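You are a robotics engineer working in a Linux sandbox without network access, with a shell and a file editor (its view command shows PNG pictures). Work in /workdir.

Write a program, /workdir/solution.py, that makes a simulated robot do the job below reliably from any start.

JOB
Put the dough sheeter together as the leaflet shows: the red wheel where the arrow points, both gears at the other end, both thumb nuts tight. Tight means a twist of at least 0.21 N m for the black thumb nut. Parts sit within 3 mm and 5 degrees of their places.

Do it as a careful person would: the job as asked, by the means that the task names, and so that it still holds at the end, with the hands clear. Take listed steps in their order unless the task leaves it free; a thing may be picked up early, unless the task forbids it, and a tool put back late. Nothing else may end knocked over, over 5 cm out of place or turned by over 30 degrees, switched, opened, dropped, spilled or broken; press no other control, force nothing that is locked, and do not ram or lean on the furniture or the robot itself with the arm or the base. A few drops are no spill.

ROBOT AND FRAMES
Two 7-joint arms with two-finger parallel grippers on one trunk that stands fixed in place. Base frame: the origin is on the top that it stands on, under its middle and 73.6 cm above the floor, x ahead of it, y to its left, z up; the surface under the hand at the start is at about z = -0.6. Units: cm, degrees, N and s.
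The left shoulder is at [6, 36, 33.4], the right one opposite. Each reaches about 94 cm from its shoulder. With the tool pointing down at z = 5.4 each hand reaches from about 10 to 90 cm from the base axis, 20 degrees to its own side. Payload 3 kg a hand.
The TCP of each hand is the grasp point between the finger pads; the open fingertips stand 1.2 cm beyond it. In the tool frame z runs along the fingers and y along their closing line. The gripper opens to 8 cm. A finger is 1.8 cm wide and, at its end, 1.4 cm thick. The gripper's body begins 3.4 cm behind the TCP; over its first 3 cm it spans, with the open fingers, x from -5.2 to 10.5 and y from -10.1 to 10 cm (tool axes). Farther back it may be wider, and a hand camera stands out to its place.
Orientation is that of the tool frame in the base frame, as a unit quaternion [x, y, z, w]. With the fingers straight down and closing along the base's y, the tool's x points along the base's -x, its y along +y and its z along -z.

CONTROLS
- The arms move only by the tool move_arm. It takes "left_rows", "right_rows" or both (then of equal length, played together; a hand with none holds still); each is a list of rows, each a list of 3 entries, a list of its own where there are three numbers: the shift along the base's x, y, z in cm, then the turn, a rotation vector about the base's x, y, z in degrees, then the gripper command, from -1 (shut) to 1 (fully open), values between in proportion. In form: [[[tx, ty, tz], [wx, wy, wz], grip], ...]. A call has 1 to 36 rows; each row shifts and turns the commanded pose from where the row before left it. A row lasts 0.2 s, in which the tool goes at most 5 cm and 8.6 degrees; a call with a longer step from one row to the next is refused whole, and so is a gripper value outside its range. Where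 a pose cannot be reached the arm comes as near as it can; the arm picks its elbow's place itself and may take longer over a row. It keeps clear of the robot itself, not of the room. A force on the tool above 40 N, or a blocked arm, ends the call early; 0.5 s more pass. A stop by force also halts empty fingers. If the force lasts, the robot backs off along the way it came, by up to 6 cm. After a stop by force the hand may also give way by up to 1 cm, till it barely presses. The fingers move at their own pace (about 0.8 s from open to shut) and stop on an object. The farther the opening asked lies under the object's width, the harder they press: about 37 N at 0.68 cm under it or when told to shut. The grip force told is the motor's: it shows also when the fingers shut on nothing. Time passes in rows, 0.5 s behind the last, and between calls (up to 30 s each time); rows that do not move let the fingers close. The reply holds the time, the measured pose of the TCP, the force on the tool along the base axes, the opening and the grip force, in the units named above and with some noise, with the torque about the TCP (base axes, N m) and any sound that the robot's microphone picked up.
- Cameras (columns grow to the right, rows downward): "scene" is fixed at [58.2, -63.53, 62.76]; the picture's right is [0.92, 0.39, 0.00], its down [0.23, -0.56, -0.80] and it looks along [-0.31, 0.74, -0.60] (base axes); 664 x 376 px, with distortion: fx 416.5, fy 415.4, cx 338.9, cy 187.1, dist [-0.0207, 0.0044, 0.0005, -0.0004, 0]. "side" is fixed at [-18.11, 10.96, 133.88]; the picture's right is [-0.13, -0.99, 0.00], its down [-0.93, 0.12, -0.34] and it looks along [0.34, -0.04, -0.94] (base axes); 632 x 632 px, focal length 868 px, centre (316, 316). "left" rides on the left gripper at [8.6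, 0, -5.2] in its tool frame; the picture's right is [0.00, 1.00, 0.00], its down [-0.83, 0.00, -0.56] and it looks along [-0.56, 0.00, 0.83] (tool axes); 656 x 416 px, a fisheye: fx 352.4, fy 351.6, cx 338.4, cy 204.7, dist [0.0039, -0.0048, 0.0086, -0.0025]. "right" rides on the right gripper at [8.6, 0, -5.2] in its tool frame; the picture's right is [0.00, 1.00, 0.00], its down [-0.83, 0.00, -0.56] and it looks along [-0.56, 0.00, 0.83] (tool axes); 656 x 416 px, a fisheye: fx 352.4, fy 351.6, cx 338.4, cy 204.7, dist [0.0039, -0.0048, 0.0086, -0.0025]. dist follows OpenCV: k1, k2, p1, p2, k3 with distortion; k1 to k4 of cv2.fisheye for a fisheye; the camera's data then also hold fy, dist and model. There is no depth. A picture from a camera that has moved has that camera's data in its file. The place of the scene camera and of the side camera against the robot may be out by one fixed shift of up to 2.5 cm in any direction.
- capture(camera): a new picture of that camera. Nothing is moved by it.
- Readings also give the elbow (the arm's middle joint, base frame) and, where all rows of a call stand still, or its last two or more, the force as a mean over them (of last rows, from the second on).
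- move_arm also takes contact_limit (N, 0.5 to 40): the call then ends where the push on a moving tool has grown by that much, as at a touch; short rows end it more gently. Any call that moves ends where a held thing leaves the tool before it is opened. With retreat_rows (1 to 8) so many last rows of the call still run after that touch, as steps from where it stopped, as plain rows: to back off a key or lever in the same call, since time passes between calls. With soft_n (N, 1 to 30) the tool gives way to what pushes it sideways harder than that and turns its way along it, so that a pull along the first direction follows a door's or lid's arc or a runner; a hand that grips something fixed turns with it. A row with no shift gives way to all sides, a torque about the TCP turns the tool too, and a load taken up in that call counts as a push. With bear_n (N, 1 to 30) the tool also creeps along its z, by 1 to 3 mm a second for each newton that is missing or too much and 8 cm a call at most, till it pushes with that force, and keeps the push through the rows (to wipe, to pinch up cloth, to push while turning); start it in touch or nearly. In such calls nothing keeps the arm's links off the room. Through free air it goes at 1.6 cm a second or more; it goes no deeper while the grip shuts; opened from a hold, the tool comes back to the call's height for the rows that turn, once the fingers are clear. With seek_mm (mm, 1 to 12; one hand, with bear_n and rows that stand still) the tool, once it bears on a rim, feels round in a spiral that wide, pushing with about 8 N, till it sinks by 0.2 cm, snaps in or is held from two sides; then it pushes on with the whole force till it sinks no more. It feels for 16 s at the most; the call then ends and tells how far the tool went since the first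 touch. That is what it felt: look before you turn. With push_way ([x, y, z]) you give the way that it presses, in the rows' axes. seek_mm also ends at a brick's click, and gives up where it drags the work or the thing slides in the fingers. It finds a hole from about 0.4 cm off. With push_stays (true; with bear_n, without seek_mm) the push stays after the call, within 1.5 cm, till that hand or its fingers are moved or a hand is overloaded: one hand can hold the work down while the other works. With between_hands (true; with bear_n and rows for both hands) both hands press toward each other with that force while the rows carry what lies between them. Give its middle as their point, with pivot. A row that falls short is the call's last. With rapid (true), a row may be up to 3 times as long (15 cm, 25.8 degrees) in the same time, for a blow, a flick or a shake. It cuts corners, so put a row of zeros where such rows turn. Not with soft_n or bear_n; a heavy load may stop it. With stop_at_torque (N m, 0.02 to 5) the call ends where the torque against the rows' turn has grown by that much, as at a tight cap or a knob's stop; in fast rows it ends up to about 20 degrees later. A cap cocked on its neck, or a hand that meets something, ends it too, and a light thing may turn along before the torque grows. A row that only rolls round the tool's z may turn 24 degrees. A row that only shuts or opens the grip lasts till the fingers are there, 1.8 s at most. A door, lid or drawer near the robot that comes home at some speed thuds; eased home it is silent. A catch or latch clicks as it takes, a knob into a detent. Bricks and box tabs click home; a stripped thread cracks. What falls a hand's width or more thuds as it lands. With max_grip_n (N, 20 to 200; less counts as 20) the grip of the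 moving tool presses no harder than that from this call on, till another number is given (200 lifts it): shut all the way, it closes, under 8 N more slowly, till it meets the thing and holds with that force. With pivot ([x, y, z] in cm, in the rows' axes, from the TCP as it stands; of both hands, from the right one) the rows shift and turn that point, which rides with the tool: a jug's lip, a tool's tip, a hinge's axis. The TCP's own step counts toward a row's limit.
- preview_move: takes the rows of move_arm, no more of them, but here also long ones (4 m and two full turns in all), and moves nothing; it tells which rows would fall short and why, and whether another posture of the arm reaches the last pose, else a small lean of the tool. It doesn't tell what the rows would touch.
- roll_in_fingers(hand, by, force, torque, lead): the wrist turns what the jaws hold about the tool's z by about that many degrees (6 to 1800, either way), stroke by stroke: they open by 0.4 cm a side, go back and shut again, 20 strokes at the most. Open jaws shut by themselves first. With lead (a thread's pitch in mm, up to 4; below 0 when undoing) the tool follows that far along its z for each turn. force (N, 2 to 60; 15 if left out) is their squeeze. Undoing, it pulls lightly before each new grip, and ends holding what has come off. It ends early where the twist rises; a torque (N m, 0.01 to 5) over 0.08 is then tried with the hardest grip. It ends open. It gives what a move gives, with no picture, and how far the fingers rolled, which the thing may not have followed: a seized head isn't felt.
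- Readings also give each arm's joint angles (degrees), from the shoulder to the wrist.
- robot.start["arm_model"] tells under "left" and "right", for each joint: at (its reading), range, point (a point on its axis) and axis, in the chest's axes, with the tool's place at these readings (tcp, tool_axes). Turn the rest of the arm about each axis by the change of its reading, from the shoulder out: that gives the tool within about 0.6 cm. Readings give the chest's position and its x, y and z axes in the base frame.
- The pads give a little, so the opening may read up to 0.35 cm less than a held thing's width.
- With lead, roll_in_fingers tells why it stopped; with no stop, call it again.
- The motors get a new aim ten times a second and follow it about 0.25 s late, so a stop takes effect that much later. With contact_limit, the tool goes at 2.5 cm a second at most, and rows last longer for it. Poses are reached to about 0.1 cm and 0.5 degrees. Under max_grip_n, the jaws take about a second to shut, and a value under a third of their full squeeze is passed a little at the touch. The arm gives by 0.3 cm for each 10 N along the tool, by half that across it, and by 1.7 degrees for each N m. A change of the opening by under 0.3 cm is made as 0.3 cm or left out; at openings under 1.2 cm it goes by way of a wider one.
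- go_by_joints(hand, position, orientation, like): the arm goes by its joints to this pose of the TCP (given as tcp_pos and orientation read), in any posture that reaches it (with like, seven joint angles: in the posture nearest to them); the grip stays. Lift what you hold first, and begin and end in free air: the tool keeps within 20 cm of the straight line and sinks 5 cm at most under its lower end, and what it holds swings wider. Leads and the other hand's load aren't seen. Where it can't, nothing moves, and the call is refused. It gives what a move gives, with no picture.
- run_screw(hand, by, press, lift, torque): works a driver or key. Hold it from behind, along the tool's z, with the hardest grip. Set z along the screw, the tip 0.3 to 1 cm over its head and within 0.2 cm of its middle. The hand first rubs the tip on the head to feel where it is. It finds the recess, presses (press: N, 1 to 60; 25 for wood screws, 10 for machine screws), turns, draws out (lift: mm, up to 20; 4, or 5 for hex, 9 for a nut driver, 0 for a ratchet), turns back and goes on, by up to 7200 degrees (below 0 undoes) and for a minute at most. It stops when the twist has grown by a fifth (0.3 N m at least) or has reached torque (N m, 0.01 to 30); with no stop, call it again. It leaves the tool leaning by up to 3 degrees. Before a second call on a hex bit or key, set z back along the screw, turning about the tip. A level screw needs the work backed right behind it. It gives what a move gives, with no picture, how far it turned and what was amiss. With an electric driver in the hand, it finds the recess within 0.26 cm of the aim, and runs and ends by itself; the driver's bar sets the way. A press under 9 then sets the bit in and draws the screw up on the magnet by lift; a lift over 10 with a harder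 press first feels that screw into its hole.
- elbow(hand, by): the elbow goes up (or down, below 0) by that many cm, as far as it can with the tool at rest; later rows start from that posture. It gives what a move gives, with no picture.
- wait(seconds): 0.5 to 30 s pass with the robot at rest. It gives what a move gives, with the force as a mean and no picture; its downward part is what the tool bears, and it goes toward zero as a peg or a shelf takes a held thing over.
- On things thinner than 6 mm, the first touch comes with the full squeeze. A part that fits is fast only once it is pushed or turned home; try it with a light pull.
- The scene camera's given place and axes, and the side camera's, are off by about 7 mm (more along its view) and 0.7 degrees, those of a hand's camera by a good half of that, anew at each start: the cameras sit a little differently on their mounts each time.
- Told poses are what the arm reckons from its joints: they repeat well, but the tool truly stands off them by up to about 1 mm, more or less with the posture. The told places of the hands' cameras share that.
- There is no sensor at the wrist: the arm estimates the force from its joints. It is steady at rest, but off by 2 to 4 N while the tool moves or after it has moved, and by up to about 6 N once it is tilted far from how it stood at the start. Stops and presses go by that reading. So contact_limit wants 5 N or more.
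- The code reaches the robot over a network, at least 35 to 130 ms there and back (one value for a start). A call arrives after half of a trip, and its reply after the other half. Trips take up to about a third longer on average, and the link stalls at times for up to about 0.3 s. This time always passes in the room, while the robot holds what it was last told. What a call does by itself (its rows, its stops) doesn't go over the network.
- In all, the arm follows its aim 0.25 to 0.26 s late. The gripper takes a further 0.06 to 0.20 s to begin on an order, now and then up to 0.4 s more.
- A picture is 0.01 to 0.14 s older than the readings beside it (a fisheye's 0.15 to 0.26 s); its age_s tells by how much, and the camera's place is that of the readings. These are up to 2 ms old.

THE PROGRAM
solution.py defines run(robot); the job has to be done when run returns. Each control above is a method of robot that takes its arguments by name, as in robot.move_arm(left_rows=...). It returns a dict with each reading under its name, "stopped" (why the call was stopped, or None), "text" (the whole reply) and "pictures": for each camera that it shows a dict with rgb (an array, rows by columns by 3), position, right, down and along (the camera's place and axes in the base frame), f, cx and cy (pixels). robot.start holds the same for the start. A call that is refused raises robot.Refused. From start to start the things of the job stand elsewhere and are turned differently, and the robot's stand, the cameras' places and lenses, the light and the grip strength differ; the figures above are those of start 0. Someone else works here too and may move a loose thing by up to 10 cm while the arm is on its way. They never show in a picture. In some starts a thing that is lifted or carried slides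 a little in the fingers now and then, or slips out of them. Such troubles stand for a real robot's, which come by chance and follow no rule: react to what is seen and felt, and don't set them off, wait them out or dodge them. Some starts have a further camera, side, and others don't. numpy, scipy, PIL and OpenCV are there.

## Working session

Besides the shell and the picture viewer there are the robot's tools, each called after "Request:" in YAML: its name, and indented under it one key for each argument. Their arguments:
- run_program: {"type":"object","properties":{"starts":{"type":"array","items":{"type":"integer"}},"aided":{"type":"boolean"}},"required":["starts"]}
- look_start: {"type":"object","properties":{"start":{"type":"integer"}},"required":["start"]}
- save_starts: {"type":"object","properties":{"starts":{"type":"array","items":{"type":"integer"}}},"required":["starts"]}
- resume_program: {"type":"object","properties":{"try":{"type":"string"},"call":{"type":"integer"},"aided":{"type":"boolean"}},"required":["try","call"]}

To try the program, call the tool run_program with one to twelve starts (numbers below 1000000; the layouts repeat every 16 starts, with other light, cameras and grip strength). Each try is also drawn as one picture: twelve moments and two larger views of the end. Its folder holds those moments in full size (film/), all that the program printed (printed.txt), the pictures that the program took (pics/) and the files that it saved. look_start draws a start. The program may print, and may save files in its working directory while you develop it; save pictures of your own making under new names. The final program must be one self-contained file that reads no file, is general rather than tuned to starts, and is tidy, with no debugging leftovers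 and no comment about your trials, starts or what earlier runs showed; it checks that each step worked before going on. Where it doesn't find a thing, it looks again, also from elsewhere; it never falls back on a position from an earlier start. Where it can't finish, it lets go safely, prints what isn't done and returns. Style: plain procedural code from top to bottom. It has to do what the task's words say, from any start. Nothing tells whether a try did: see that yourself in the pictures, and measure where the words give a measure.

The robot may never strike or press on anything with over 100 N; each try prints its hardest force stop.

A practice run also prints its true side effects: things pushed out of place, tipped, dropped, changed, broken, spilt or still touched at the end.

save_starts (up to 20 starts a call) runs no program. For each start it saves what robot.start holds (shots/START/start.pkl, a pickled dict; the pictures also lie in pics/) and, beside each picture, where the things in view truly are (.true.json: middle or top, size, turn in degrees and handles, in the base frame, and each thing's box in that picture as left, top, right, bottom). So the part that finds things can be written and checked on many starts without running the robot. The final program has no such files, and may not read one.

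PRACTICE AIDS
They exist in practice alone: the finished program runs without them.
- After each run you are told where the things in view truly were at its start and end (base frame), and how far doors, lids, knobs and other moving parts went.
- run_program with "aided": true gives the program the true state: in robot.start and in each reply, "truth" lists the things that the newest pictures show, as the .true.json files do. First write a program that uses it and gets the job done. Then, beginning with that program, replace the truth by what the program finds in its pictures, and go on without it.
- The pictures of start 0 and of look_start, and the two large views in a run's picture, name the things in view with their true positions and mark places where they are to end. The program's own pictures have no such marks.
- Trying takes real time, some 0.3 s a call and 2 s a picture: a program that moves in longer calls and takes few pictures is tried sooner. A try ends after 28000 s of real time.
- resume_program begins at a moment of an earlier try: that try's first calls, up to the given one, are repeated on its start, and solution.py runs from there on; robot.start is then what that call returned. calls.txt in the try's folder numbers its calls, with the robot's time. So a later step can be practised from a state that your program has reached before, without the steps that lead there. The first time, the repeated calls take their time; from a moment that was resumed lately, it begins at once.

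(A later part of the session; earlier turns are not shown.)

```bash
cd /workdir && cat src/j_work.py src/k_run.py
```

```text
# ---------------------------------------------------------------- taking and laying down

TOUCH = 7


def creep(job, hand, target, limit=TOUCH):
    """Goes to a pose, the last of the way slowly, and stops at a touch; tells whether it got there."""
    way = target[:3, 3] - job['aim'][hand][:3, 3]
    if np.linalg.norm(way) > 3.5 and not glide(job, hand, shifted(target, -2 * unit(way)), step=0.5, contact_limit=limit):
        return False
    return glide(job, hand, target, step=0.2, contact_limit=limit)


def rise(job, hand, height):
    return glide(job, hand, shifted(job['aim'][hand], Z * height), step=0.7)


def still_there(job, hand, thing):
    """Corrects a part's pose by a picture from where the hand is; tells whether the part shows there."""
    view = take_view(job, hand)
    at, share = fit_thing(job, [view], thing, thing['pose'], (0.3, 0.3, 0.01, 0.1, 0.1, 2), (9, 6, 4, 2))
    match = colour_match(job, [view], thing, at)
    debug('still there', view['name'], round(share, 2), match and round(match, 2), at[:3, 3] - thing['pose'][:3, 3], round(angle_between(at, thing['pose']), 1))
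    if match is None:
        return True
    if share + 0.1 * match < max(0.3, 0.47 - 0.03 * thing['tries']) or distance(at, thing['pose']) > 0.7:
        return False
    thing['pose'] = at
    return True


def find_seat(job, view, spread):
    """Corrects how the held part sits in the hand, and searches wider if it has slid."""
    held = job['held']
    thing, pads = held['thing'], view['tool'] @ pose((0, 0, 0.4))
    start = view['tool'] @ held['seat']
    at, share = fit_thing(job, [view], thing, start, spread, (10, 6, 4, 3, 2), pads)
    if share < 0.8 * held['share']:
        debug('seat doubtful', round(share, 2))
        for pitch in (0, -4, 4, -9, 9, -16, 16, -25, 25):
            for slide in ((0, 0), (0, 0.4), (0.4, 0), (-0.4, 0), (0, 0.9)):
                guess = pads @ nudge(np.array([slide[0], 0, slide[1], 0, pitch, 0.0])) @ inverse(pads) @ start
                trial = fit_thing(job, [view], thing, guess, (0.3, 0.1, 0.3, 1, 5, 1), (16, 10, 6, 4, 3, 2), pads)
                at, share = max((at, share), (trial[0], trial[1] - 0.04), key=lambda fit: fit[1])
            if share > 0.85 * held['share']:
                break
    debug('seat', view['name'], round(share, 2), (inverse(pads) @ at @ inverse(start) @ pads)[:3, 3], rotation_vector((inverse(pads) @ at @ inverse(start) @ pads)[:3, :3]))
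    if share > 0.25:
        held['seat'], held['share'], thing['pose'] = inverse(view['tool']) @ at, share, at


def take(job, thing, plan):
    """Picks a part up; tells whether the hand now holds it in free air."""
    hand, grip = plan['hand'], inverse(thing['pose']) @ plan['tool']
    take_turn(job, hand)
    job['busy'], back = hand, pose((0, 0, -plan['back']))
    job['tried'].append((plan['tool'], 4))
    if not travel(job, hand, plan['joints'], surroundings(job, hand)):
        job['tried'].append((plan['tool'], 16))
        return False
    set_opening(job, hand, plan['opening'])
    if not still_there(job, hand, thing):
        return False
    there = creep(job, hand, shifted(thing['pose'] @ grip @ back, 3 * Z)) and still_there(job, hand, thing)
    lying = thing['pose']
    for station in [shifted(lying @ grip @ back, 3 * Z), lying @ grip @ back] + [lying @ grip] * (plan['back'] > 0):
        there = there and creep(job, hand, station)
    off = inverse(tool_now(job, hand)) @ lying @ grip
    debug('take', hand, there, off[:3, 3])
    if there:
        set_opening(job, hand, 0)
        debug('closed', opening_now(job, hand), round(plan['grip']['width'], 2), job['reply'][hand + '_wrist_force'], job['reply'][hand + '_grasp_force'])
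        if abs(opening_now(job, hand) - plan['grip']['width']) < (0.3 if plan['grip']['exact'] else 0.9):
            seat = nudge(np.r_[off[:3, 3] * (1, 0, 1) - Y * plan.get('aside', 0), rotation_vector(off[:3, :3]) * Y]) @ inverse(grip)
            job['held'] = {'hand': hand, 'thing': thing, 'seat': seat, 'opening': opening_now(job, hand), 'share': 0.45,
                           'origin': {**plan, 'at': lying, 'tool': lying @ grip}}
            if creep(job, hand, shifted(job['aim'][hand], Z), 30) and rise(job, hand, plan['height'] - 1):
                debug('lifted', opening_now(job, hand), job['reply'][hand + '_wrist_force'], job['reply'][hand + '_moment'])
                find_seat(job, take_view(job, hand), (0.05, 0.1, 0.05, 0.5, 1, 0.5) if plan['grip']['exact'] else (0.3, 0.3, 0.3, 8, 8, 8))
                return True
            creep(job, hand, lying @ grip, 15)
            job['held'], thing['pose'] = None, lying
        set_opening(job, hand, plan['opening'])
    job['tried'].append((plan['tool'], 16))
    out = job['aim'][hand] @ back
    glide(job, hand, out, shifted(out, Z * max(1, plan['tool'][2, 3] + plan['height'] - out[2, 3])), step=0.5, contact_limit=25)
    return False


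def drag(job, thing, plan):
    """Reaches in over a part, presses a fingertip lightly on it and draws it back the same way."""
    hand, grip = plan['hand'], inverse(thing['pose']) @ plan['tool']
    take_turn(job, hand)
    job['tried'].append((plan['tool'], 6))
    if not travel(job, hand, plan['joints'], surroundings(job, hand)):
        return
    set_opening(job, hand, 8)
    end = shifted(plan['tool'], plan['pull'] + HOVER * Z)
    if creep(job, hand, shifted(end, 2 * Z)) and still_there(job, hand, thing) and creep(job, hand, end):
        tool = thing['pose'] @ grip
        if creep(job, hand, shifted(tool, HOVER * Z)):
            creep(job, hand, shifted(tool, -0.5 * Z))
            debug('drag touch', tool_now(job, hand)[:3, 3] - tool[:3, 3], job['reply'][hand + '_wrist_force'], take_view(job, hand)['name'])
        if distance(job['aim'][hand], tool) < 0.55:
            glide(job, hand, shifted(job['aim'][hand], -0.2 * Z), step=0.1)
            debug('drag pressed', tool_now(job, hand)[:3, 3] - tool[:3, 3], job['reply'][hand + '_wrist_force'])
            glide(job, hand, shifted(job['aim'][hand], plan['pull']), step=0.2, contact_limit=14)
            debug('dragged', tool_now(job, hand)[:3, 3] - tool[:3, 3], job['reply'][hand + '_wrist_force'], take_view(job, hand)['name'])
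            thing['pose'] = shifted(thing['pose'], (tool_now(job, hand)[:3, 3] - tool[:3, 3]) * (1, 1, 0))
        glide(job, hand, shifted(job['aim'][hand], Z * (end[2, 3] - job['aim'][hand][2, 3])), end, step=0.3)
    rise(job, hand, plan['tool'][2, 3] + plan['height'] - job['aim'][hand][2, 3])


def let_go(job, height):
    held, job['held'] = job['held'], None
    set_opening(job, held['hand'], loosened(held['opening']))
    rise(job, held['hand'], height)


def lay_down(job):
    """Lays the held part on a free spot of the table, or else back where it was."""
    held = job['held']
    hand, thing = held['hand'], held['thing']
    scene = surroundings(job, hand)
    for plan in (plan_laying_down(job, hand, scene, thing, held['seat'], held['opening']), held['origin']):
        if plan and travel(job, hand, plan['joints'], scene):
            for limit in (8, 12):
                if job['aim'][hand][2, 3] > plan['tool'][2, 3] + 0.25:
                    creep(job, hand, shifted(plan['tool'], -0.3 * Z), limit)
            debug('laid', plan['at'][:3, 3], tool_now(job, hand)[:3, 3] - plan['tool'][:3, 3])
            let_go(job, plan['height'])
            thing['pose'] = plan['at']
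            return
    raise RuntimeError('there is no place to lay the ' + thing['kind'] + ' down')


# ---------------------------------------------------------------- fitting

# How far over its place a part first meets the frame; rollers and blocks meet the top of the slots.
ENTRIES = {'bridge': STUD_TOP - UPRIGHT_TOP, 'nut': STUD_TOP - UPRIGHT_TOP - BRIDGE_THICKNESS, 'plate': PIN_TOP - PIN_POST_TOP}


def sight_in(job, local):
    """From a picture of the held part over the frame, the tool's pose that puts the part at a pose in the frame."""
    view, frame = take_view(job, job['held']['hand']), job['frame']
    find_seat(job, view, (0.03, 0.05, 0.03, 0.3, 0.5, 0.3))
    about = frame['pose'] @ pose(local[:3, 3])
    at, share = fit_thing(job, [view], frame, frame['pose'], (0.2, 0.2, 0.03, 0.05, 0.05, 0.5), (6, 4, 3, 2), about)
    debug('frame', view['name'], round(share, 2), (inverse(about) @ at @ pose(local[:3, 3]))[:3, 3], rotation_vector((inverse(about) @ at)[:3, :3]))
    return (at if share > 0.25 else frame['pose']) @ local @ inverse(job['held']['seat'])


def steady(job, hand, target):
    """Brings the tool to a pose, making up for the sag of the arm and the stick of its joints."""
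    creep(job, hand, target, 10)
    for _ in range(3):
        now = tool_now(job, hand)
        off = np.r_[target[:3, 3] - now[:3, 3], rotation_vector(target[:3, :3] @ now[:3, :3].T)]
        if job['reply']['stopped'] or np.linalg.norm(off * (1, 1, 0.3, 0.05, 0.05, 0.15)) < 0.045:
            break
        aim = job['aim'][hand]
        glide(job, hand, pose(aim[:3, 3] + 0.6 * off[:3], nudge(0.6 * off)[:3, :3] @ aim[:3, :3]))


def push_home(job, tool, short):
    """Lowers the held part till the tool is nearly at a pose, a little aside if it catches; tells whether it went in."""
    hand = job['held']['hand']
    start = job['aim'][hand]
    depth = tool_now(job, hand)[2, 3] - tool[2, 3] - (short or -0.2)
    for aside in [(0, 0), (0, 0.12), (0, -0.12), (0.12, 0), (-0.12, 0)]:
        over = shifted(start, job['frame']['pose'][:3, :2] @ aside)
        glide(job, hand, over, step=0.5)
        glide(job, hand, shifted(over, -Z * depth), step=0.2, contact_limit=12)
        debug('push', aside, tool_now(job, hand)[:3, 3] - tool[:3, 3], job['reply'][hand + '_wrist_force'], job['reply'][hand + '_moment'], take_view(job, hand)['name'])
        if tool_now(job, hand)[2, 3] - tool[2, 3] < short + 0.25:
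            return True
        glide(job, hand, over, step=0.5)
    return False


def put_in(job, goal):
    """Takes the held part to its place and lets it go there; tells whether it went in."""
    held = job['held']
    hand, thing = held['hand'], held['thing']
    scene = surroundings(job, hand)
    for _, tool, short in ways_in(job, scene, thing, goal, [held['seat']], held['opening'])[0][:6]:
        height = free_height(scene, tool, scene['cover'], 3)
        joints = posture_over(job, hand, scene, tool, height)
        if joints is not None and travel(job, hand, joints, scene):
            break
    else:
        return False
    local = inverse(job['frame']['pose']) @ tool @ held['seat']
    entry = ENTRIES.get(thing['kind'], UPRIGHT_TOP + 1.1 - local[2, 3] / thing['scale']) * thing['scale']
    debug('put in', thing['kind'], 'height', height, 'entry', round(entry, 2), 'short', short, 'tilt', round(slant(-tool[:3, 2])), joints)
    for _ in range(2):
        creep(job, hand, shifted(sight_in(job, local), Z * (entry + 0.5)), 10)
        tool = sight_in(job, local)
        steady(job, hand, shifted(tool, Z * (entry + 0.5)))
        if start_thread(job, goal, entry) if thing['kind'] == 'nut' else push_home(job, tool, short):
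            break
        rise(job, hand, tool[2, 3] + height - job['aim'][hand][2, 3])
    else:
        return False
    if thing['kind'] == 'nut':
        run_down(job, goal)
        rise(job, hand, height + 2)
    else:
        let_go(job, height - short)
    thing['pose'] = job['frame']['pose'] @ local
    return True


# ---------------------------------------------------------------- the thumb nuts

PITCH_MM, TIGHT, SNUG = 1.25, 0.21, 0.36


def wrist_roll(job, hand):
    """How far the wrist is turned clockwise from the middle of its range."""
    arm = job['arms'][hand]
    return (joints_now(job, hand)[6] - arm['range'][6].mean()) * np.sign(arm['axis'][6] @ arm['tool'][:3, 2])


def bear_down(job, degrees, **options):
    """Pushes the held nut down lightly while turning it clockwise about its own axis."""
    held = job['held']
    hand, count = held['hand'], max(2, int(np.ceil(abs(degrees) / 8)))
    rows = [[[0, 0, 0], [0, 0, -degrees / count], -1]] * count
    if degrees:
        options['pivot'] = (held['thing']['pose'][:3, 3] - tool_now(job, hand)[:3, 3]).tolist()
    take_reply(job, hand, job['robot'].move_arm(**{hand + '_rows': rows}, bear_n=6, **options))
    debug('bear', round(degrees), held['thing']['pose'][:3, 3], job['reply'][hand + '_wrist_force'], job['reply'][hand + '_moment'], job['reply']['stopped'])


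def start_thread(job, goal, entry):
    """Sets the held nut on its stud and gives it a first turn; tells whether it has sunk on to the thread."""
    hand, thing = job['held']['hand'], job['held']['thing']
    glide(job, hand, shifted(job['aim'][hand], -1.2 * Z), step=0.1, contact_limit=6)
    debug('touch', thing['pose'][:3, 3] - goal[:3, 3])
    for seeking in (False, True):
        if seeking:
            bear_down(job, 0, seek_mm=3)
        if wrist_roll(job, hand) > -80:
            bear_down(job, -95 - wrist_roll(job, hand))
        bear_down(job, 200)
        if thing['pose'][2, 3] < goal[2, 3] + entry - 0.3:
            return True
    return False


def tighten(job, hand):
    """Twists the nut between the fingers a little at a time; gives the twist that it bore."""
    opening, roll, twists = opening_now(job, hand), wrist_roll(job, hand), []
    glide(job, hand, job['aim'][hand] @ pose(axes=turn(Z, np.clip(roll, -120, 80) - roll - 4)))
    glide(job, hand, job['aim'][hand] @ pose(axes=turn(Z, 4)), job['aim'][hand] @ pose(axes=turn(Z, 6)))
    idle = job['reply'][hand + '_moment'][2]
    set_opening(job, hand, 0)
    while len(twists) < 24 and sum(twist > SNUG for twist in twists) < 3:
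        glide(job, hand, job['aim'][hand] @ pose(axes=turn(Z, 2)))
        twists.append(job['reply'][hand + '_moment'][2] - idle)
    debug('twists', idle, np.array(twists))
    set_opening(job, hand, opening)
    return sorted(twists)[-3]


def ease_arm(job, hand, place):
    """The elbow wanders while the wrist makes its strokes; if it has gone far, takes a new posture over the nut."""
    scene, joints = surroundings(job, hand), joints_now(job, hand)
    if abs(joints[2]) > 45 or arm_room(job, hand, joints[None], scene, with_hand=False)[0] < 3:
        rise(job, hand, place[2] + 5 - job['aim'][hand][2, 3])
        targets = [pose(place + 5 * Z, axes) for axes in spun([DOWN], range(0, 360, 45))]
        any(travel(job, hand, joints, scene) for joints, _ in clear_postures(job, hand, targets, scene, 1.0))


def run_down(job, goal):
    """Screws the nut that the hand has started down on to the bridge, and tightens it."""
    held, job['held'] = job['held'], None
    hand, thing = held['hand'], held['thing']
    over = thing['pose'][2, 3] - goal[2, 3]
    for _ in range(9):
        set_opening(job, hand, held['opening'] + 1)
        place = goal[:3, 3] + Z * (max(over, 0) + 1.0)
        ease_arm(job, hand, place)
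        steady(job, hand, pose(place, turn(Z, heading(-job['aim'][hand][:3, 0])) @ DOWN))
        take_reply(job, hand, job['robot'].roll_in_fingers(hand=hand, by=720, force=15, torque=SNUG, lead=PITCH_MM))
        job['grip'][hand] = opening_now(job, hand) / 4 - 1
        over = max(0, over - job['reply']['fingers rolled'] / 360 * PITCH_MM / 10)
        stopped, view = job['reply']['stopped'], take_view(job, hand)
        at, share = fit_thing(job, [view], thing, shifted(goal, Z * over), (0.05, 0.05, 0.3, 0.3, 0.3, 0.01), (12, 8, 5, 3, 2))
        debug('rolled', job['reply']['fingers rolled'], stopped, view['name'], round(over, 2), round(share, 2), at[:3, 3] - goal[:3, 3], joints_now(job, hand))
        if share > 0.3:
            over = at[2, 3] - goal[2, 3]
        if over < (0.25 if stopped else 0.02) and tighten(job, hand) > TIGHT + 0.06:
            return
    rise(job, hand, 6)
    raise RuntimeError('a thumb nut does not come tight')


# ---------------------------------------------------------------- the steps

def goal_of(job, place):
    return job['frame']['pose'] @ pose(np.multiply(place, job['frame']['scale']))


def is_fitted(job, kind, place):
    return any(thing['placed'] and thing['kind'] == kind and distance(thing['pose'], goal_of(job, place)) < 1
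               for thing in job['things'])


def find_dropped(job, goal):
    """After a slip: frees the hand and looks where the part has come to lie."""
    held, job['held'] = job['held'], None
    hand, thing = held['hand'], held['thing']
    print('The', thing['kind'], 'slipped out of the fingers; looking for it.')
    set_opening(job, hand, loosened(held['opening']))
    rise(job, hand, max(2, 24 + table_height(job) - job['aim'][hand][2, 3]))
    if goal is not None and np.linalg.norm(thing['pose'][:2, 3] - goal[:2, 3]) < 1 and thing['kind'] != 'nut':
        thing['pose'] = min((goal @ pose(axes=symmetry) for symmetry in SYMMETRIES[thing['kind']]),
                            key=lambda at: angle_between(at, thing['pose']))
        if seated(job, hand, thing):
            return
    find_again(job, thing)


def handle(job, thing, goal=None):
    """One attempt to fit a part; with no goal, or no grip that serves, to lay it on a better spot."""
    thing['tries'] += 1
    if not inspect(job, thing):
        return find_again(job, thing)
    for neighbour in burdens(job, thing):
        if neighbour['tries'] <= thing['tries']:
            return handle(job, neighbour)
    plan = (goal is not None and plan_fitting(job, thing, goal)) or plan_shifting(job, thing)
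    if not plan:
        for hand in hands_for(job, thing['pose'][:3, 3]) if size_of(thing) < 3 else ():
            plan = plan_dragging(job, hand, thing)
            if plan:
                return drag(job, thing, plan)
        for neighbour in blockers(job, thing):
            if neighbour['tries'] <= thing['tries']:
                return handle(job, neighbour)
        return debug('no plan', thing['kind'])
    debug('plan', thing['kind'], plan['hand'], 'exact' if 'ways' in plan['grip'] else 'shift', round(plan['cost'], 1), 'tilt', round(slant(-plan['tool'][:3, 2])), plan['grip']['tool'][:3, 3], round(plan['opening'], 1), plan['height'], plan['back'])
    try:
        if take(job, thing, plan):
            if 'ways' in plan['grip'] and put_in(job, goal):
                seated(job, plan['hand'], thing)
            else:
                lay_down(job)
    except InterruptedError:
        find_dropped(job, goal)


def fit_part(job, kind, name, place):
    """One step of the leaflet."""
    goal = goal_of(job, place)
    for _ in range(14):
        if is_fitted(job, kind, place):
            return
        checkpoint(job)
        if not loose_parts(job, kind):
            look_for(job, kind)
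        if not loose_parts(job, kind):
            raise RuntimeError('the ' + name + ' was not found')
        thing = min(loose_parts(job, kind), key=lambda part: 15 * part['tries'] + 40 * len(burdens(job, part))
                    + distance(part['pose'], goal))
        handle(job, thing, goal)
    if not is_fitted(job, kind, place):
        raise RuntimeError('the ' + name + ' could not be fitted')


def clear_the_frame(job):
    """Moves the parts away that lie on the frame's base or that the rollers would lock in."""
    for _ in range(24):
        checkpoint(job)
        crowding = [thing for thing in loose_parts(job) if crowds_the_frame(job, thing) and thing['tries'] < 9]
        debug('crowding', [(thing['kind'], thing['pose'][:3, 3]) for thing in crowding])
        if not crowding:
            return
        handle(job, min(crowding, key=lambda thing: thing['tries']))


# ---------------------------------------------------------------- the job

def begin(robot):
    """All that the program keeps track of. Till the room is seen, its bounds are drawn close."""
    job = {'robot': robot, 'reply': robot.start, 'things': [], 'held': None, 'chance': np.random.default_rng(0),
           'arms': {hand: make_arm(robot.start, hand) for hand in HANDS}, 'grip': dict.fromkeys(HANDS, 1.0),
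           'hand points': group_points(HAND_BODY, 2.2), 'robot points': group_points(ROBOT_FIXED + KEEP_CLEAR, 1.0),
           'body gauge': make_gauge(HAND_BODY, (-6.3, 0, -20.1), (12.1, 11.6, -2.2)),
           'finger gauge': make_gauge([(pose(), finger_solids(0)[3:])], (-2.2, -1.2, -4.5), (2.3, 3.8, 2.4)),
           'bounds': np.array([[0, 0, -1, -28], [1, 0, 0, 66], [0, 1, 0, 52], [0, -1, 0, 52.0]]),
           'views': [], 'white': {}, 'wood': {}, 'tried': [], 'vain': [], 'busy': None}
    job['aim'] = {hand: tool_now(job, hand) for hand in HANDS}
    job['told mounts'] = {hand: inverse(job['aim'][hand]) @ make_view(robot.start['pictures'][hand], hand, pose(), 8)['tool']
                          for hand in HANDS}
    job['mounts'] = dict(job['told mounts'])
    return job


def learn_the_room(job):
    """Finds the frame, the walls and the leaflet, and how the cameras sit on the hands."""
    for spread in (0, 4, 4):
        job['views'] += survey(job, spread)
        for hand in HANDS:
            set_white(job, hand)
        if find_frame(job):
            break
        job['things'] = []
    else:
        raise RuntimeError('the frame was not found')
    wood = from_above(job, job['views'], ['wood'], table_height(job), job['things'])['wood']
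    find_walls(job, wood)
    find_leaflet(job, wood)
    job['leaflet'] = job['things'][-1]
    near = [view for hand in HANDS for view in look_round(job, hand, job['frame'], 4, 27)]
    calibrate(job, near + best_views(job, job['views'], job['frame'], 4), (8, 5, 4, 3, 2, 2))
    debug('near', job['frame']['pose'][:3, 3], heading(job['frame']['pose'][:3, 0]), job['frame']['scale'], [(inverse(job['told mounts'][h]) @ job['mounts'][h])[:3, 3] for h in HANDS])
    job['views'] += near
    job['grips'] = {kind: make_grips(job, kind) for kind in KINDS}


def take_stock(job):
    """Finds all the parts, and goes nearer to those that are in doubt."""
    for kind in KINDS:
        add_parts(job, job['views'], kind, search_region(job))
    find_stands(job)
    for kind in list(KINDS) * 2:
        for thing in loose_parts(job, kind):
            if thing['worth'] < 0.8 * KINDS[kind]['sure'] and not inspect(job, thing):
                forget(job, thing)
        if missing(job, kind):
            look_for(job, kind)


def follow_the_arrow(job):
    """Turns the frame's x to where the arrow points."""
    views = job.pop('views')[-8:]
    for hand in HANDS * 2:
        if abs(read_arrow(job, views)) > 2.5:
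            break
        views += look_round(job, hand, job['frame'], 3, 23)
    if read_arrow(job, views) < 0:
        job['frame']['pose'] = job['frame']['pose'] @ pose(axes=turn(Z, 180))


def look_over(job):
    """A last look at the whole machine; a part that has left its place counts as loose again."""
    views = [view for hand in HANDS for view in look_round(job, hand, job['frame'], 3, 27)]
    for thing in job['things']:
        if thing['placed']:
            at, share = fit_thing(job, views, thing, thing['pose'], (0.15, 0.15, 0.4, 2, 2, 2))
            debug('last look', thing['kind'], round(share, 2), at[:3, 3] - thing['pose'][:3, 3], colour_match(job, views, thing, at))
            if share < 0.38 or distance(at, thing['pose']) > 0.3:
                seated(job, hands_for(job, at[:3, 3])[0], thing)


def withdraw(job):
    """Lays down what is still held, and takes both hands clear."""
    try:
        if job['held']:
            lay_down(job)
    except (RuntimeError, InterruptedError):
        hand = job['held']['hand']
        job['held'], opening = None, job['held']['opening']
        creep(job, hand, shifted(job['aim'][hand], Z * (table_height(job) + 1.5 - job['aim'][hand][2, 3])), 10)
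        set_opening(job, hand, loosened(opening))
        rise(job, hand, 10)
    for hand in HANDS:
        park(job, hand)


def run(robot):
    job = begin(robot)
    try:
        learn_the_room(job)
        take_stock(job)
        follow_the_arrow(job)
        clear_the_frame(job)
        for step in STEPS:
            fit_part(job, *step)
        look_over(job)
        for step in STEPS[-2:]:
            fit_part(job, *step)
    except (RuntimeError, robot.Refused) as trouble:
        print('Stopped: %s.' % trouble)
    withdraw(job)
    undone = [name for kind, name, place in STEPS if not is_fitted(job, kind, place)]
    print('Not done: %s.' % ', '.join(undone) if undone else 'The dough sheeter is put together.')
```

```bash
cd /workdir && cat lg.sh; cat dbg.py; cat build.sh; ls runs | tail -14
```

```text
#!/bin/bash
# lg.sh run [pattern]: short log
sed 's/stopped in row//; s/the force on the tool changed by as much as was asked; the commanded pose now[^[]*/CL /; s/; the commanded pose is now the measured one//' /workdir/runs/$1/log.txt | grep -vE "  neighbour" | awk '{k=$0; sub(/^\[[^]]*\] */,"",k); split(k,w," "); n=(w[1]==p)?n+1:1; p=w[1]; if(!(p=="cramped" && n>2)) print}' | grep -E "${2:-.}" | cut -c1-${3:-200}


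import resource as _resource, sys as _sys, pickle as _pickle, time as _time, os as _os
np.set_printoptions(precision=2, suppress=True, linewidth=200)
_T0 = _time.time()
RESUME = None
_LAST = {}


def debug(*words):
    with open('log.txt', 'a') as out:
        print('[%4.0f %4.0f]' % (_time.time() - _T0, _time.process_time()), *words, file=out)


def keep_view(job, view, picture):
    job['count'] = job.get('count', 0) + 1
    view['name'] = 'v%03d' % job['count']
    small = dict(picture)
    small['rgb'] = cv2.imencode('.png', picture['rgb'])[1]
    _pickle.dump((small, view['hand'], job['told mounts'][view['hand']], view['opening'], job['reply']['clock'],
                  {h: joints_now(job, h) for h in HANDS}), open(view['name'] + '.pkl', 'wb'))
    _pickle.dump(_state(job), open('s' + view['name'][1:] + '.pkl', 'wb'))


def _state(job):
    state = {k: v for k, v in job.items() if k not in ('robot', 'views', 'frame views', 'body gauge', 'finger gauge', 'grips', 'reply', 'hand points', 'robot points')}
    state['reply'] = {k: v for k, v in job['reply'].items() if k != 'pictures'}
    return state


def checkpoint(job):
    job['mark'] = job.get('mark', 0) + 1
    job['reply'] = job['robot'].wait(seconds=0.5)
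    debug('== checkpoint', job['mark'], 'step', sum(t['placed'] for t in job['things']), 'clock', job['reply']['clock'], 'MB', _resource.getrusage(0).ru_maxrss // 1024)
    _pickle.dump(_state(job), open('c%02d.pkl' % job['mark'], 'wb'))


_begin, _learn, _stock, _arrow, _clear = begin, learn_the_room, take_stock, follow_the_arrow, clear_the_frame


def begin(robot):
    if RESUME is None:
        return _begin(robot)
    job = {'tried': [], 'vain': [], 'done': 0, **_pickle.loads(RESUME)}
    for thing in job['things']:
        thing.setdefault('tries', 0)
        if thing['kind'] in MODELS:
            thing['model'] = MODELS[thing['kind']]
    if 'step' in job:
        job['done'] = job.pop('step')
    job.update({'robot': robot, 'views': [], 'hand points': group_points(HAND_BODY, 2.2), 'robot points': group_points(ROBOT_FIXED + KEEP_CLEAR, 1.0),
                'body gauge': make_gauge(HAND_BODY, (-6.3, 0, -20.1), (12.1, 11.6, -2.2)),
                'finger gauge': make_gauge([(pose(), finger_solids(0)[3:])], (-2.2, -1.2, -4.5), (2.3, 3.8, 2.4))})
    job['grips'] = {kind: make_grips(job, kind) for kind in KINDS}
    return job


def learn_the_room(job):
    RESUME or _learn(job)


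def take_stock(job):
    RESUME or _stock(job)


def follow_the_arrow(job):
    RESUME or _arrow(job)


def clear_the_frame(job):
    any(t['placed'] for t in job['things']) or _clear(job)


def debug_move(job, hand, through, aim):
    if not through:
        now, r = tool_now(job, hand), job['reply']
        debug('  !', _sys._getframe(3).f_code.co_name, _sys._getframe(2).f_code.co_name, hand, (r['stopped'] or 'short')[:110], now[:3, 3], 'off', now[:3, 3] - aim[:3, 3], round(angle_between(now, aim), 1), 'F', r[hand + '_wrist_force'], 'w', r[hand + '_gripper_width'])
    for line in job['reply']['text'].split('\n'):
        if 'sound' in line or 'heard' in line or 'thud' in line or 'crack' in line:
            debug('  sound:', line[:150])


_run = run


def run(robot):
    _run(robot)
    robot.capture(camera='scene')


def debug_route(job, hand, goal, route):
    if not route:
        debug('no route', hand, joints_now(job, hand), goal)
#!/bin/bash
# build.sh [extra files]: src/*.py + dbg.py + extras -> solution.py
cd /workdir; cat src/*.py dbg.py "$@" > solution.py; python3 -m py_compile solution.py && echo built $(wc -l < solution.py)
023_start4
024_start4
025_start4
026_start13
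026_start16
026_start18
026_start21
026_start22
026_start24
026_start25
026_start26
026_start28
026_start4
027_start4
```

```bash
cd /workdir && ./lg.sh 026_start16 'plan |put in|push|seated|laid|inspect|near|slip|no plan' 170 | head -90
```

```text
[  75    9] near [33.07  0.39 -0.35] -90.86057001097157 1.0016856313813087 [array([ 0.1 , -0.57,  0.09]), array([0.26, 0.14, 0.  ])]
[ 213   40] inspect block ['v021', 'v022'] 0.54 [35.23 -3.63  1.42] [-0.03  0.11 -0.14] [-0. -0.  1.]
[ 314   68] inspect block ['v026', 'v027'] 0.57 [27.68  6.96  1.47] [-0.05  0.08  0.01] [-0.  0.  1.]
[ 330   79] plan block right shift -1.4 tilt 25 [-0.14  1.4   1.14] 6.3 16.5 0
[ 362   80] laid [44.   13.    0.75] [ 0.03  0.01 -0.07]
[ 379   84] inspect block ['v031', 'v032'] 0.47 [35.2   0.32  1.47] [-0.05  0.04  0.05] [-0.  0.  1.]
[ 387   92] plan block right shift -1.3 tilt 12 [0.35 0.01 1.5 ] 5.7 7.5 0
[ 417   93] laid [ 46.   -31.     0.75] [-0.02  0.02  0.02]
[ 442   99] inspect wheel roller ['v036', 'v037', 'v038'] 0.31 [ 13.61 -10.66   2.59] [ 0.09 -0.03  0.11] [0.09 0.   1.  ]
[ 443   99] plan wheel roller left exact 7.2 tilt 10 [-0.75  0.    0.  ] 6.0 10.5 0
[ 468   99] put in wheel roller height 15.0 entry 8.69 short 0 tilt 5 [ 51.48  -7.24   0.   150.03   5.22  33.76 -43.56]
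[ 489  100] push (0, 0) [0.03 0.04 0.15] [-1.8, 2.8, 4.8] [-0.02, -0.1, 0.2] v044
[ 505  101] seated ['v045', 'v046'] 0.5 [0.02 0.02 0.1 ] 0.17
[ 514  102] inspect block ['v047', 'v048'] 0.51 [40.98 18.81  1.73] [-0.01  0.16 -0.21] [0. 0. 1.]
[ 516  103] plan block left exact 8.4 tilt 0 [0.   0.   0.85] 4.3 7.5 0
[ 538  104] put in block height 12.0 entry 6.55 short 3.863477059727221 tilt 0 [  27.46  -14.74   20.    156.29    7.8    37.71 -140.07]
[ 553  104] push (0, 0) [0.07 0.04 3.85] [3.3, 1.0, -0.5] [-0.04, 0.0, 0.04] v054
[ 560  104] seated ['v055', 'v056'] 0.54 [-0.05  0.12 -0.05] 0.21
[ 569  105] inspect block ['v057', 'v058'] 0.52 [18.49  8.75  0.72] [-0.05  0.04 -0.02] [-0.  0.  1.]
[ 570  107] plan block right exact 8.3 tilt 10 [ 0.   -0.15  0.84] 4.3 9.0 0
[ 590  107] put in block height 12.0 entry 6.55 short 2.3348936845316937 tilt 11 [  48.52  -15.52    0.    159.7   -16.61   30.09 -116.7 ]
[ 606  107] push (0, 0) [0.   0.04 2.27] [1.3, 0.2, 1.1] [-0.06, 0.15, 0.31] v064
[ 614  107] seated ['v065', 'v066'] 0.55 [-0.02 -0.06 -0.  ] 0.1
[ 628  109] inspect plain roller ['v067', 'v068', 'v069'] 0.29 [ 33.77 -24.81   4.57] [-0.03  0.03 -0.04] [-0.  0.  1.]
[ 631  111] plan plain roller left exact 13.8 tilt 0 [-0.75  0.    0.  ] 6.0 7.5 0
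[ 653  111] put in plain roller height 10.5 entry 4.41 short 0 tilt 0 [ 32.41  -5.99  20.   147.29   2.97  38.59 -40.97]
[ 668  111]   ! push_home glide left  25 (left hand): CL [33.13  1.28 10.09] off [ 0.06 -0.04  0.91] 0.3 F [0.8, 0.3, -2.4] w 3.99
[ 669  111] push (0, 0) [ 0.06 -0.04  0.68] [0.8, 0.3, -2.4] [0.02, 0.0, 0.08] v075
[ 678  111]   ! push_home glide left  25 (left hand): CL [33.15  1.31 10.09] off [-0.04 -0.    0.91] 0.4 F [0.5, 1.3, -3.4] w 3.99
[ 679  111] push (0, 0.12) [ 0.08 -0.01  0.68] [0.5, 1.3, -3.4] [-0.09, -0.1, 0.03] v076
[ 689  112]   ! push_home glide left  24 (left hand): CL [33.04  1.29 10.11] off [ 0.09 -0.03  0.93] 0.4 F [3.6, 0.7, -1.8] w 3.99
[ 690  112] push (0, -0.12) [-0.03 -0.03  0.7 ] [3.6, 0.7, -1.8] [0.11, -0.09, 0.05] v077
[ 701  112]   ! push_home glide left  24 (left hand): CL [33.04  1.23 10.18] off [-0.03  0.03  1.  ] 0.3 F [3.1, 1.1, -1.1] w 3.99
[ 702  112] push (0.12, 0) [-0.03 -0.09  0.77] [3.1, 1.1, -1.1] [0.04, -0.06, 0.18] v078
[ 713  112]   ! push_home glide left  23 (left hand): CL [33.02  1.32 10.17] off [-0.06 -0.12  0.99] 0.3 F [1.9, -0.8, -2.1] w 3.99
[ 715  112] push (-0.12, 0) [-0.05  0.    0.76] [1.9, -0.8, -2.1] [0.11, 0.04, 0.05] v079
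[ 739  112]   ! push_home glide left  25 (left hand): CL [33.13  1.21 10.21] off [-0.02  0.02  0.79] 0.3 F [0.3, 0.2, -4.1] w 4.0
[ 740  112] push (0, 0) [0.06 0.01 0.62] [0.3, 0.2, -4.1] [0.1, -0.08, 0.08] v082
[ 750  112]   ! push_home glide left  24 (left hand): CL [33.12  1.26 10.19] off [-0.15  0.07  0.77] 0.2 F [-0.5, -0.4, -2.8] w 3.99
[ 751  112] push (0, 0.12) [0.05 0.06 0.6 ] [-0.5, -0.4, -2.8] [0.12, -0.21, -0.04] v083
[ 762  112]   ! push_home glide left  24 (left hand): CL [33.1   1.19 10.24] off [ 0.07 -0.    0.82] 0.2 F [-1.1, -0.1, -3.0] w 4.0
[ 763  112] push (0, -0.12) [ 0.03 -0.01  0.65] [-1.1, -0.1, -3.0] [0.01, -0.04, -0.11] v084
[ 772  112]   ! push_home glide left  19 (left hand): CL [33.1   1.03 11.28] off [-0.05 -0.04  1.86] 0.4 F [-1.4, 1.1, -2.3] w 4.0
[ 773  112] push (0.12, 0) [ 0.03 -0.17  1.69] [-1.4, 1.1, -2.3] [-0.04, -0.14, -0.06] v085
[ 783  112]   ! push_home glide left  24 (left hand): CL [33.13  1.26 10.2 ] off [-0.03 -0.05  0.78] 0.4 F [-3.2, -0.5, -1.6] w 3.99
[ 784  112] push (-0.12, 0) [0.06 0.06 0.61] [-3.2, -0.5, -1.6] [0.16, -0.12, 0.06] v086
[ 801  112] laid [54.   31.    1.82] [ 0.04 -0.02 -0.13]
[ 814  113] inspect plain roller ['v087', 'v088', 'v089'] 0.27 [54.01 30.86  1.61] [ 0.01 -0.14 -0.21] [-0.  0.  1.]
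[ 814  114] plan plain roller left exact 3.8 tilt 0 [-0.75  0.    0.  ] 6.0 7.5 0
[ 834  114] put in plain roller height 10.5 entry 4.41 short 0 tilt 1 [ 52.26  -5.24   0.   146.94  -0.78  38.89 -37.95]
[ 849  114]   ! push_home glide left  25 (left hand): CL [33.12  1.22  9.93] off [0.05 0.03 0.85] 0.5 F [0.2, 0.1, -2.4] w 3.99
[ 850  114] push (0, 0) [0.05 0.01 0.63] [0.2, 0.1, -2.4] [0.16, -0.18, 0.06] v095
[ 859  114]   ! push_home glide left  25 (left hand): CL [33.13  1.19  9.95] off [-0.06  0.    0.87] 0.2 F [0.4, 0.3, -3.3] w 3.99
[ 860  114] push (0, 0.12) [ 0.06 -0.02  0.65] [0.4, 0.3, -3.3] [0.03, -0.09, 0.15] v096
[ 869  114]   ! push_home glide left  25 (left hand): CL [33.06  1.19  9.94] off [ 0.11 -0.    0.86] 0.4 F [2.2, -0.4, -2.3] w 3.99
[ 870  115] push (0, -0.12) [-0.01 -0.02  0.64] [2.2, -0.4, -2.3] [0.02, -0.01, 0.22] v097
[ 879  115]   ! push_home glide left  24 (left hand): CL [33.06  1.14  9.98] off [-0.    0.07  0.9 ] 0.3 F [-0.3, 0.9, -2.8] w 3.99
[ 880  115] push (0.12, 0) [-0.01 -0.07  0.68] [-0.3, 0.9, -2.8] [0.02, -0.18, -0.03] v098
[ 889  115]   ! push_home glide left  24 (left hand): CL [33.04  1.24  9.97] off [-0.03 -0.07  0.89] 0.4 F [0.2, 0.6, -2.4] w 3.99
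[ 890  115] push (-0.12, 0) [-0.03  0.03  0.67] [0.2, 0.6, -2.4] [-0.05, -0.12, 0.02] v099
[ 912  115]   ! push_home glide left  25 (left hand): CL [33.08  1.15  9.97] off [-0.01 -0.1   0.78] 0.2 F [0.4, 0.7, -3.3] w 3.99
[ 913  115] push (0, 0) [0.02 0.01 0.67] [0.4, 0.7, -3.3] [0.11, -0.09, 0.08] v102
[ 922  115]   ! push_home glide left  25 (left hand): CL [33.13  1.27  9.98] off [-0.08  0.02  0.79] 0.2 F [-0.9, -0.7, -2.7] w 3.99
[ 923  115] push (0, 0.12) [0.07 0.13 0.68] [-0.9, -0.7, -2.7] [0.04, -0.21, 0.14] v103
[ 933  115]   ! push_home glide left  24 (left hand): CL [33.08  1.24  9.97] off [ 0.11 -0.02  0.78] 0.3 F [-0.1, 0.0, -3.0] w 3.99
[ 934  115] push (0, -0.12) [0.02 0.1  0.67] [-0.1, 0.0, -3.0] [0.11, -0.1, 0.01] v104
[ 944  115]   ! push_home glide left  25 (left hand): CL [33.05  1.12 10.01] off [-0.04 -0.01  0.82] 0.5 F [2.3, 0.6, -2.8] w 3.99
[ 945  115] push (0.12, 0) [-0.01 -0.02  0.71] [2.3, 0.6, -2.8] [0.09, 0.1, 0.12] v105
[ 956  115]   ! push_home glide left  25 (left hand): CL [33.09  1.27  9.99] off [-0.  -0.1  0.8] 0.7 F [-0.4, -1.1, -1.7] w 3.99
[ 957  115] push (-0.12, 0) [0.03 0.13 0.69] [-0.4, -1.1, -1.7] [0.22, -0.11, 0.04] v106
[ 973  115] laid [54.   31.    1.82] [ 0.05 -0.02 -0.11]
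[ 984  116] inspect plain roller ['v107', 'v108', 'v109'] 0.28 [53.99 30.9   1.56] [-0.01 -0.1  -0.26] [-0.  0.  1.]
[ 985  117] plan plain roller left exact 6.1 tilt 0 [-2.25  0.    0.  ] 6.0 7.5 0
[1007  117] put in plain roller height 10.5 entry 4.41 short 0 tilt 0 [ 50.89  -7.2    0.   149.6    0.22  37.4  -40.34]
[1025  117]   ! push_home glide left  25 (left hand): CL [33.08  2.69  9.74] off [0.03 0.05 0.75] 0.4 F [-0.6, 0.5, -2.1] w 3.99
[1026  118] push (0, 0) [-0.02  0.02  0.54] [-0.6, 0.5, -2.1] [-0.04, -0.05, -0.01] v115
[1036  118]   ! push_home glide left  24 (left hand): CL [33.16  2.64  9.72] off [-0.01 -0.    0.73] 0.3 F [-0.4, 0.3, -2.9] w 3.99
[1037  118] push (0, 0.12) [ 0.06 -0.03  0.52] [-0.4, 0.3, -2.9] [0.2, -0.02, 0.0] v116
[1046  118]   ! push_home glide left  25 (left hand): CL [33.04  2.65  9.75] off [0.11 0.   0.76] 0.5 F [3.8, 0.9, -2.5] w 3.99
[1047  118] push (0, -0.12) [-0.06 -0.02  0.55] [3.8, 0.9, -2.5] [0.06, 0.03, 0.04] v117
[1057  118]   ! push_home glide left  24 (left hand): CL [33.04  2.57  9.9 ] off [-0.01  0.05  0.91] 0.4 F [2.5, 1.4, -3.4] w 3.99
[1058  118] push (0.12, 0) [-0.06 -0.1   0.7 ] [2.5, 1.4, -3.4] [0.02, -0.04, 0.06] v118
[1068  118]   ! push_home glide left  24 (left hand): CL [33.09  2.57  9.86] off [ 0.04 -0.19  0.87] 0.2 F [0.8, 0.0, -1.8] w 3.99
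[1069  118] push (-0.12, 0) [-0.01 -0.1   0.66] [0.8, 0.0, -1.8] [0.0, 0.02, 0.1] v119
[1091  118]   ! push_home glide left  25 (left hand): CL [33.16  2.56  9.91] off [-0.08  0.01  0.84] 0.3 F [0.4, 0.5, -2.2] w 3.99
[1092  118] push (0, 0) [0.07 0.01 0.58] [0.4, 0.5, -2.2] [0.02, -0.17, -0.06] v122
[1101  118]   ! push_home glide left  24 (left hand): CL [33.15  2.55  9.88] off [-0.21 -0.    0.81] 0.3 F [-4.7, 0.6, -0.9] w 3.99
[1102  118] push (0, 0.12) [0.06 0.   0.55] [-4.7, 0.6, -0.9] [0.01, -0.14, 0.15] v123
[1111  118]   ! push_home glide left  24 (left hand): CL [33.15  2.54  9.93] off [ 0.03 -0.02  0.86] 0.1 F [-0.6, 1.0, -2.5] w 3.99
[1112  118] push (0, -0.12) [ 0.06 -0.01  0.6 ] [-0.6, 1.0, -2.5] [0.0, -0.05, -0.04] v124
```

```bash
cd /workdir && ./lg.sh 026_start16 'plan |put in|push \(|seated|laid|inspect|near|slip|no plan' 150 | sed -n '58,100p'; cat sv.py; python3 sv.py 026_start16 75 82 115 -p
```

```text
[1058  118] push (0.12, 0) [-0.06 -0.1   0.7 ] [2.5, 1.4, -3.4] [0.02, -0.04, 0.06] v118
[1069  118] push (-0.12, 0) [-0.01 -0.1   0.66] [0.8, 0.0, -1.8] [0.0, 0.02, 0.1] v119
[1092  118] push (0, 0) [0.07 0.01 0.58] [0.4, 0.5, -2.2] [0.02, -0.17, -0.06] v122
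[1102  118] push (0, 0.12) [0.06 0.   0.55] [-4.7, 0.6, -0.9] [0.01, -0.14, 0.15] v123
[1112  118] push (0, -0.12) [ 0.06 -0.01  0.6 ] [-0.6, 1.0, -2.5] [0.0, -0.05, -0.04] v124
[1118  118] push (0.12, 0) [ 0.18 -0.08  3.67] [0.2, 0.9, -3.5] [0.05, -0.05, -0.02] v125
[1127  118] push (-0.12, 0) [0.08 0.07 0.6 ] [-3.0, 1.2, -2.0] [-0.1, -0.1, 0.01] v126
[1143  118] laid [54.   31.    1.82] [-0.    0.06 -0.06]
[1155  119] inspect plain roller ['v127', 'v128', 'v129'] 0.31 [53.94 30.98  1.6 ] [-0.06 -0.02 -0.23] [0. 0. 1.]
[1156  120] plan plain roller left exact 8.0 tilt 5 [1.5 0.  0. ] 6.0 7.5 0
[1175  120] put in plain roller height 9.0 entry 4.41 short 0 tilt 5 [ 53.56  -1.9    0.   147.2    5.84  30.87 -42.35]
[1193  120] push (0, 0) [-0.   -0.03  0.79] [0.7, 1.7, -0.7] [-0.09, 0.03, -0.03] v135
[1202  120] push (0, 0.12) [ 0.06 -0.03  0.82] [-0.1, 0.6, -1.7] [0.09, -0.16, 0.01] v136
[1212  120] push (0, -0.12) [-0.01 -0.05  0.83] [3.8, 1.8, -2.8] [-0.28, -0.13, 0.07] v137
[1219  120] push (0.12, 0) [-0.19 -0.19  3.45] [2.9, 0.6, -1.8] [0.03, -0.12, -0.12] v138
[1229  121] push (-0.12, 0) [-0.    0.04  0.87] [4.0, -0.6, -1.4] [0.08, 0.01, -0.12] v139
[1250  121] push (0, 0) [ 0.01 -0.06  1.37] [-1.0, 2.2, -2.2] [0.02, -0.21, -0.06] v142
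[1258  121] push (0, 0.12) [ 0.1  -0.05  3.52] [-2.6, 0.8, -3.7] [0.14, -0.1, -0.21] v143
[1264  121] push (0, -0.12) [ 0.12 -0.04  3.55] [-3.1, 4.8, -1.0] [-0.18, -0.09, -0.21] v144
[1270  121] push (0.12, 0) [ 0.17 -0.06  3.62] [-2.4, 4.3, -1.6] [-0.06, -0.06, -0.22] v145
[1276  121] push (-0.12, 0) [ 0.23 -0.04  3.69] [-0.4, 0.8, -3.7] [-0.03, -0.06, -0.12] v146
[1292  122] laid [54.   31.    1.82] [-0.01 -0.05 -0.1 ]
[1305  123] inspect plain roller ['v147', 'v148', 'v149'] 0.32 [53.9  30.98  1.58] [-0.1  -0.02 -0.24] [-0. -0.  1.]
[1305  123] plan plain roller left exact 3.9 tilt 0 [-0.75  0.    0.  ] 6.0 7.5 0
[1324  124] put in plain roller height 10.5 entry 4.41 short 0 tilt 1 [ 52.26  -5.21   0.   147.04  -0.62  38.61 -38.15]
[1341  124] push (0, 0) [0.02 0.02 0.65] [0.0, -0.1, -2.8] [-0.01, 0.0, 0.04] v155
[1351  124] push (0, 0.12) [0.03 0.01 0.65] [0.4, 0.7, -3.6] [-0.02, 0.03, -0.03] v156
[1361  124] push (0, -0.12) [-0.01 -0.02  0.65] [-0.6, 0.4, -2.9] [0.03, -0.09, 0.03] v157
[1372  124] push (0.12, 0) [-0.02 -0.04  0.7 ] [2.6, 0.8, -1.8] [-0.02, -0.09, -0.02] v158
[1382  124] push (-0.12, 0) [-0.04 -0.03  0.88] [4.0, 1.3, -1.3] [-0.04, -0.01, 0.04] v159
[1403  124] push (0, 0) [0.03 0.05 0.6 ] [-0.6, 0.7, -3.5] [0.0, -0.14, -0.06] v162
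[1410  124] push (0, 0.12) [ 0.19 -0.05  3.53] [-3.2, 0.9, -4.1] [0.05, -0.05, 0.18] v163
[1418  124] push (0, -0.12) [0.01 0.02 0.6 ] [-0.3, 0.5, -2.8] [0.05, 0.03, -0.07] v164
[1425  124] push (0.12, 0) [ 0.15 -0.08  3.64] [-3.6, -0.3, -4.2] [0.13, -0.13, 0.11] v165
[1430  124] push (-0.12, 0) [ 0.18 -0.04  3.5 ] [-2.6, 0.7, -1.8] [0.06, -0.1, -0.14] v166
[1443  125] laid [54.   31.    1.82] [-0.03 -0.01 -0.2 ]
[1455  126] inspect plain roller ['v167', 'v168', 'v169'] 0.21 [54.1  30.82  1.74] [ 0.1  -0.18 -0.09] [0. 0. 1.]
[1477  131] inspect plain roller ['v174', 'v175'] 0.43 [54.1  30.83  1.6 ] [ 0.06  0.   -0.06] [-0.  0.  1.]
[1478  131] plan plain roller left exact 3.8 tilt 0 [-0.75  0.    0.  ] 6.0 7.5 0
[1497  132] put in plain roller height 10.5 entry 4.41 short 0 tilt 0 [ 52.15  -5.46   0.   147.36  -0.16  38.18 -38.57]
[1517  132] push (0, 0) [ 0.01 -0.    0.1 ] [-0.6, -0.4, -2.9] [0.08, -0.11, 0.02] v181
[1524  132] seated ['v182', 'v183'] 0.55 [-0.    0.07  0.01] 0.07
[1533  133] inspect block ['v184', 'v185'] 0.55 [44.01 13.08  0.69] [ 0.01  0.08 -0.06] [-0. -0.  1.]
"""sv.py run view... : overlays of the job's things on saved views"""
exec(open('/workdir/off.py').read())
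def state(d,n):
    job=pickle.load(open('%s/s%03d.pkl'%(d,n),'rb'))
    for t in job['things']:
        fresh(t)
    return job
def rundir(r): return glob.glob('/workdir/runs/%s*'%r)[0] if '_' not in r else '/workdir/runs/'+r
if __name__=='__main__':
    d=rundir(sys.argv[1]); ims=[]; plain='-p' in sys.argv
    for n in [int(a) for a in sys.argv[2:] if a[0]!='-']:
        v=load_view('%s/v%03d.pkl'%(d,n)); job=state(d,n)
        ims.append(overlay(job,v,[] if plain else [t for t in job['things'] if t['kind'] in KINDS]))
    grid(ims,2 if len(ims)<7 else 3,'/workdir/v/a.png')
```

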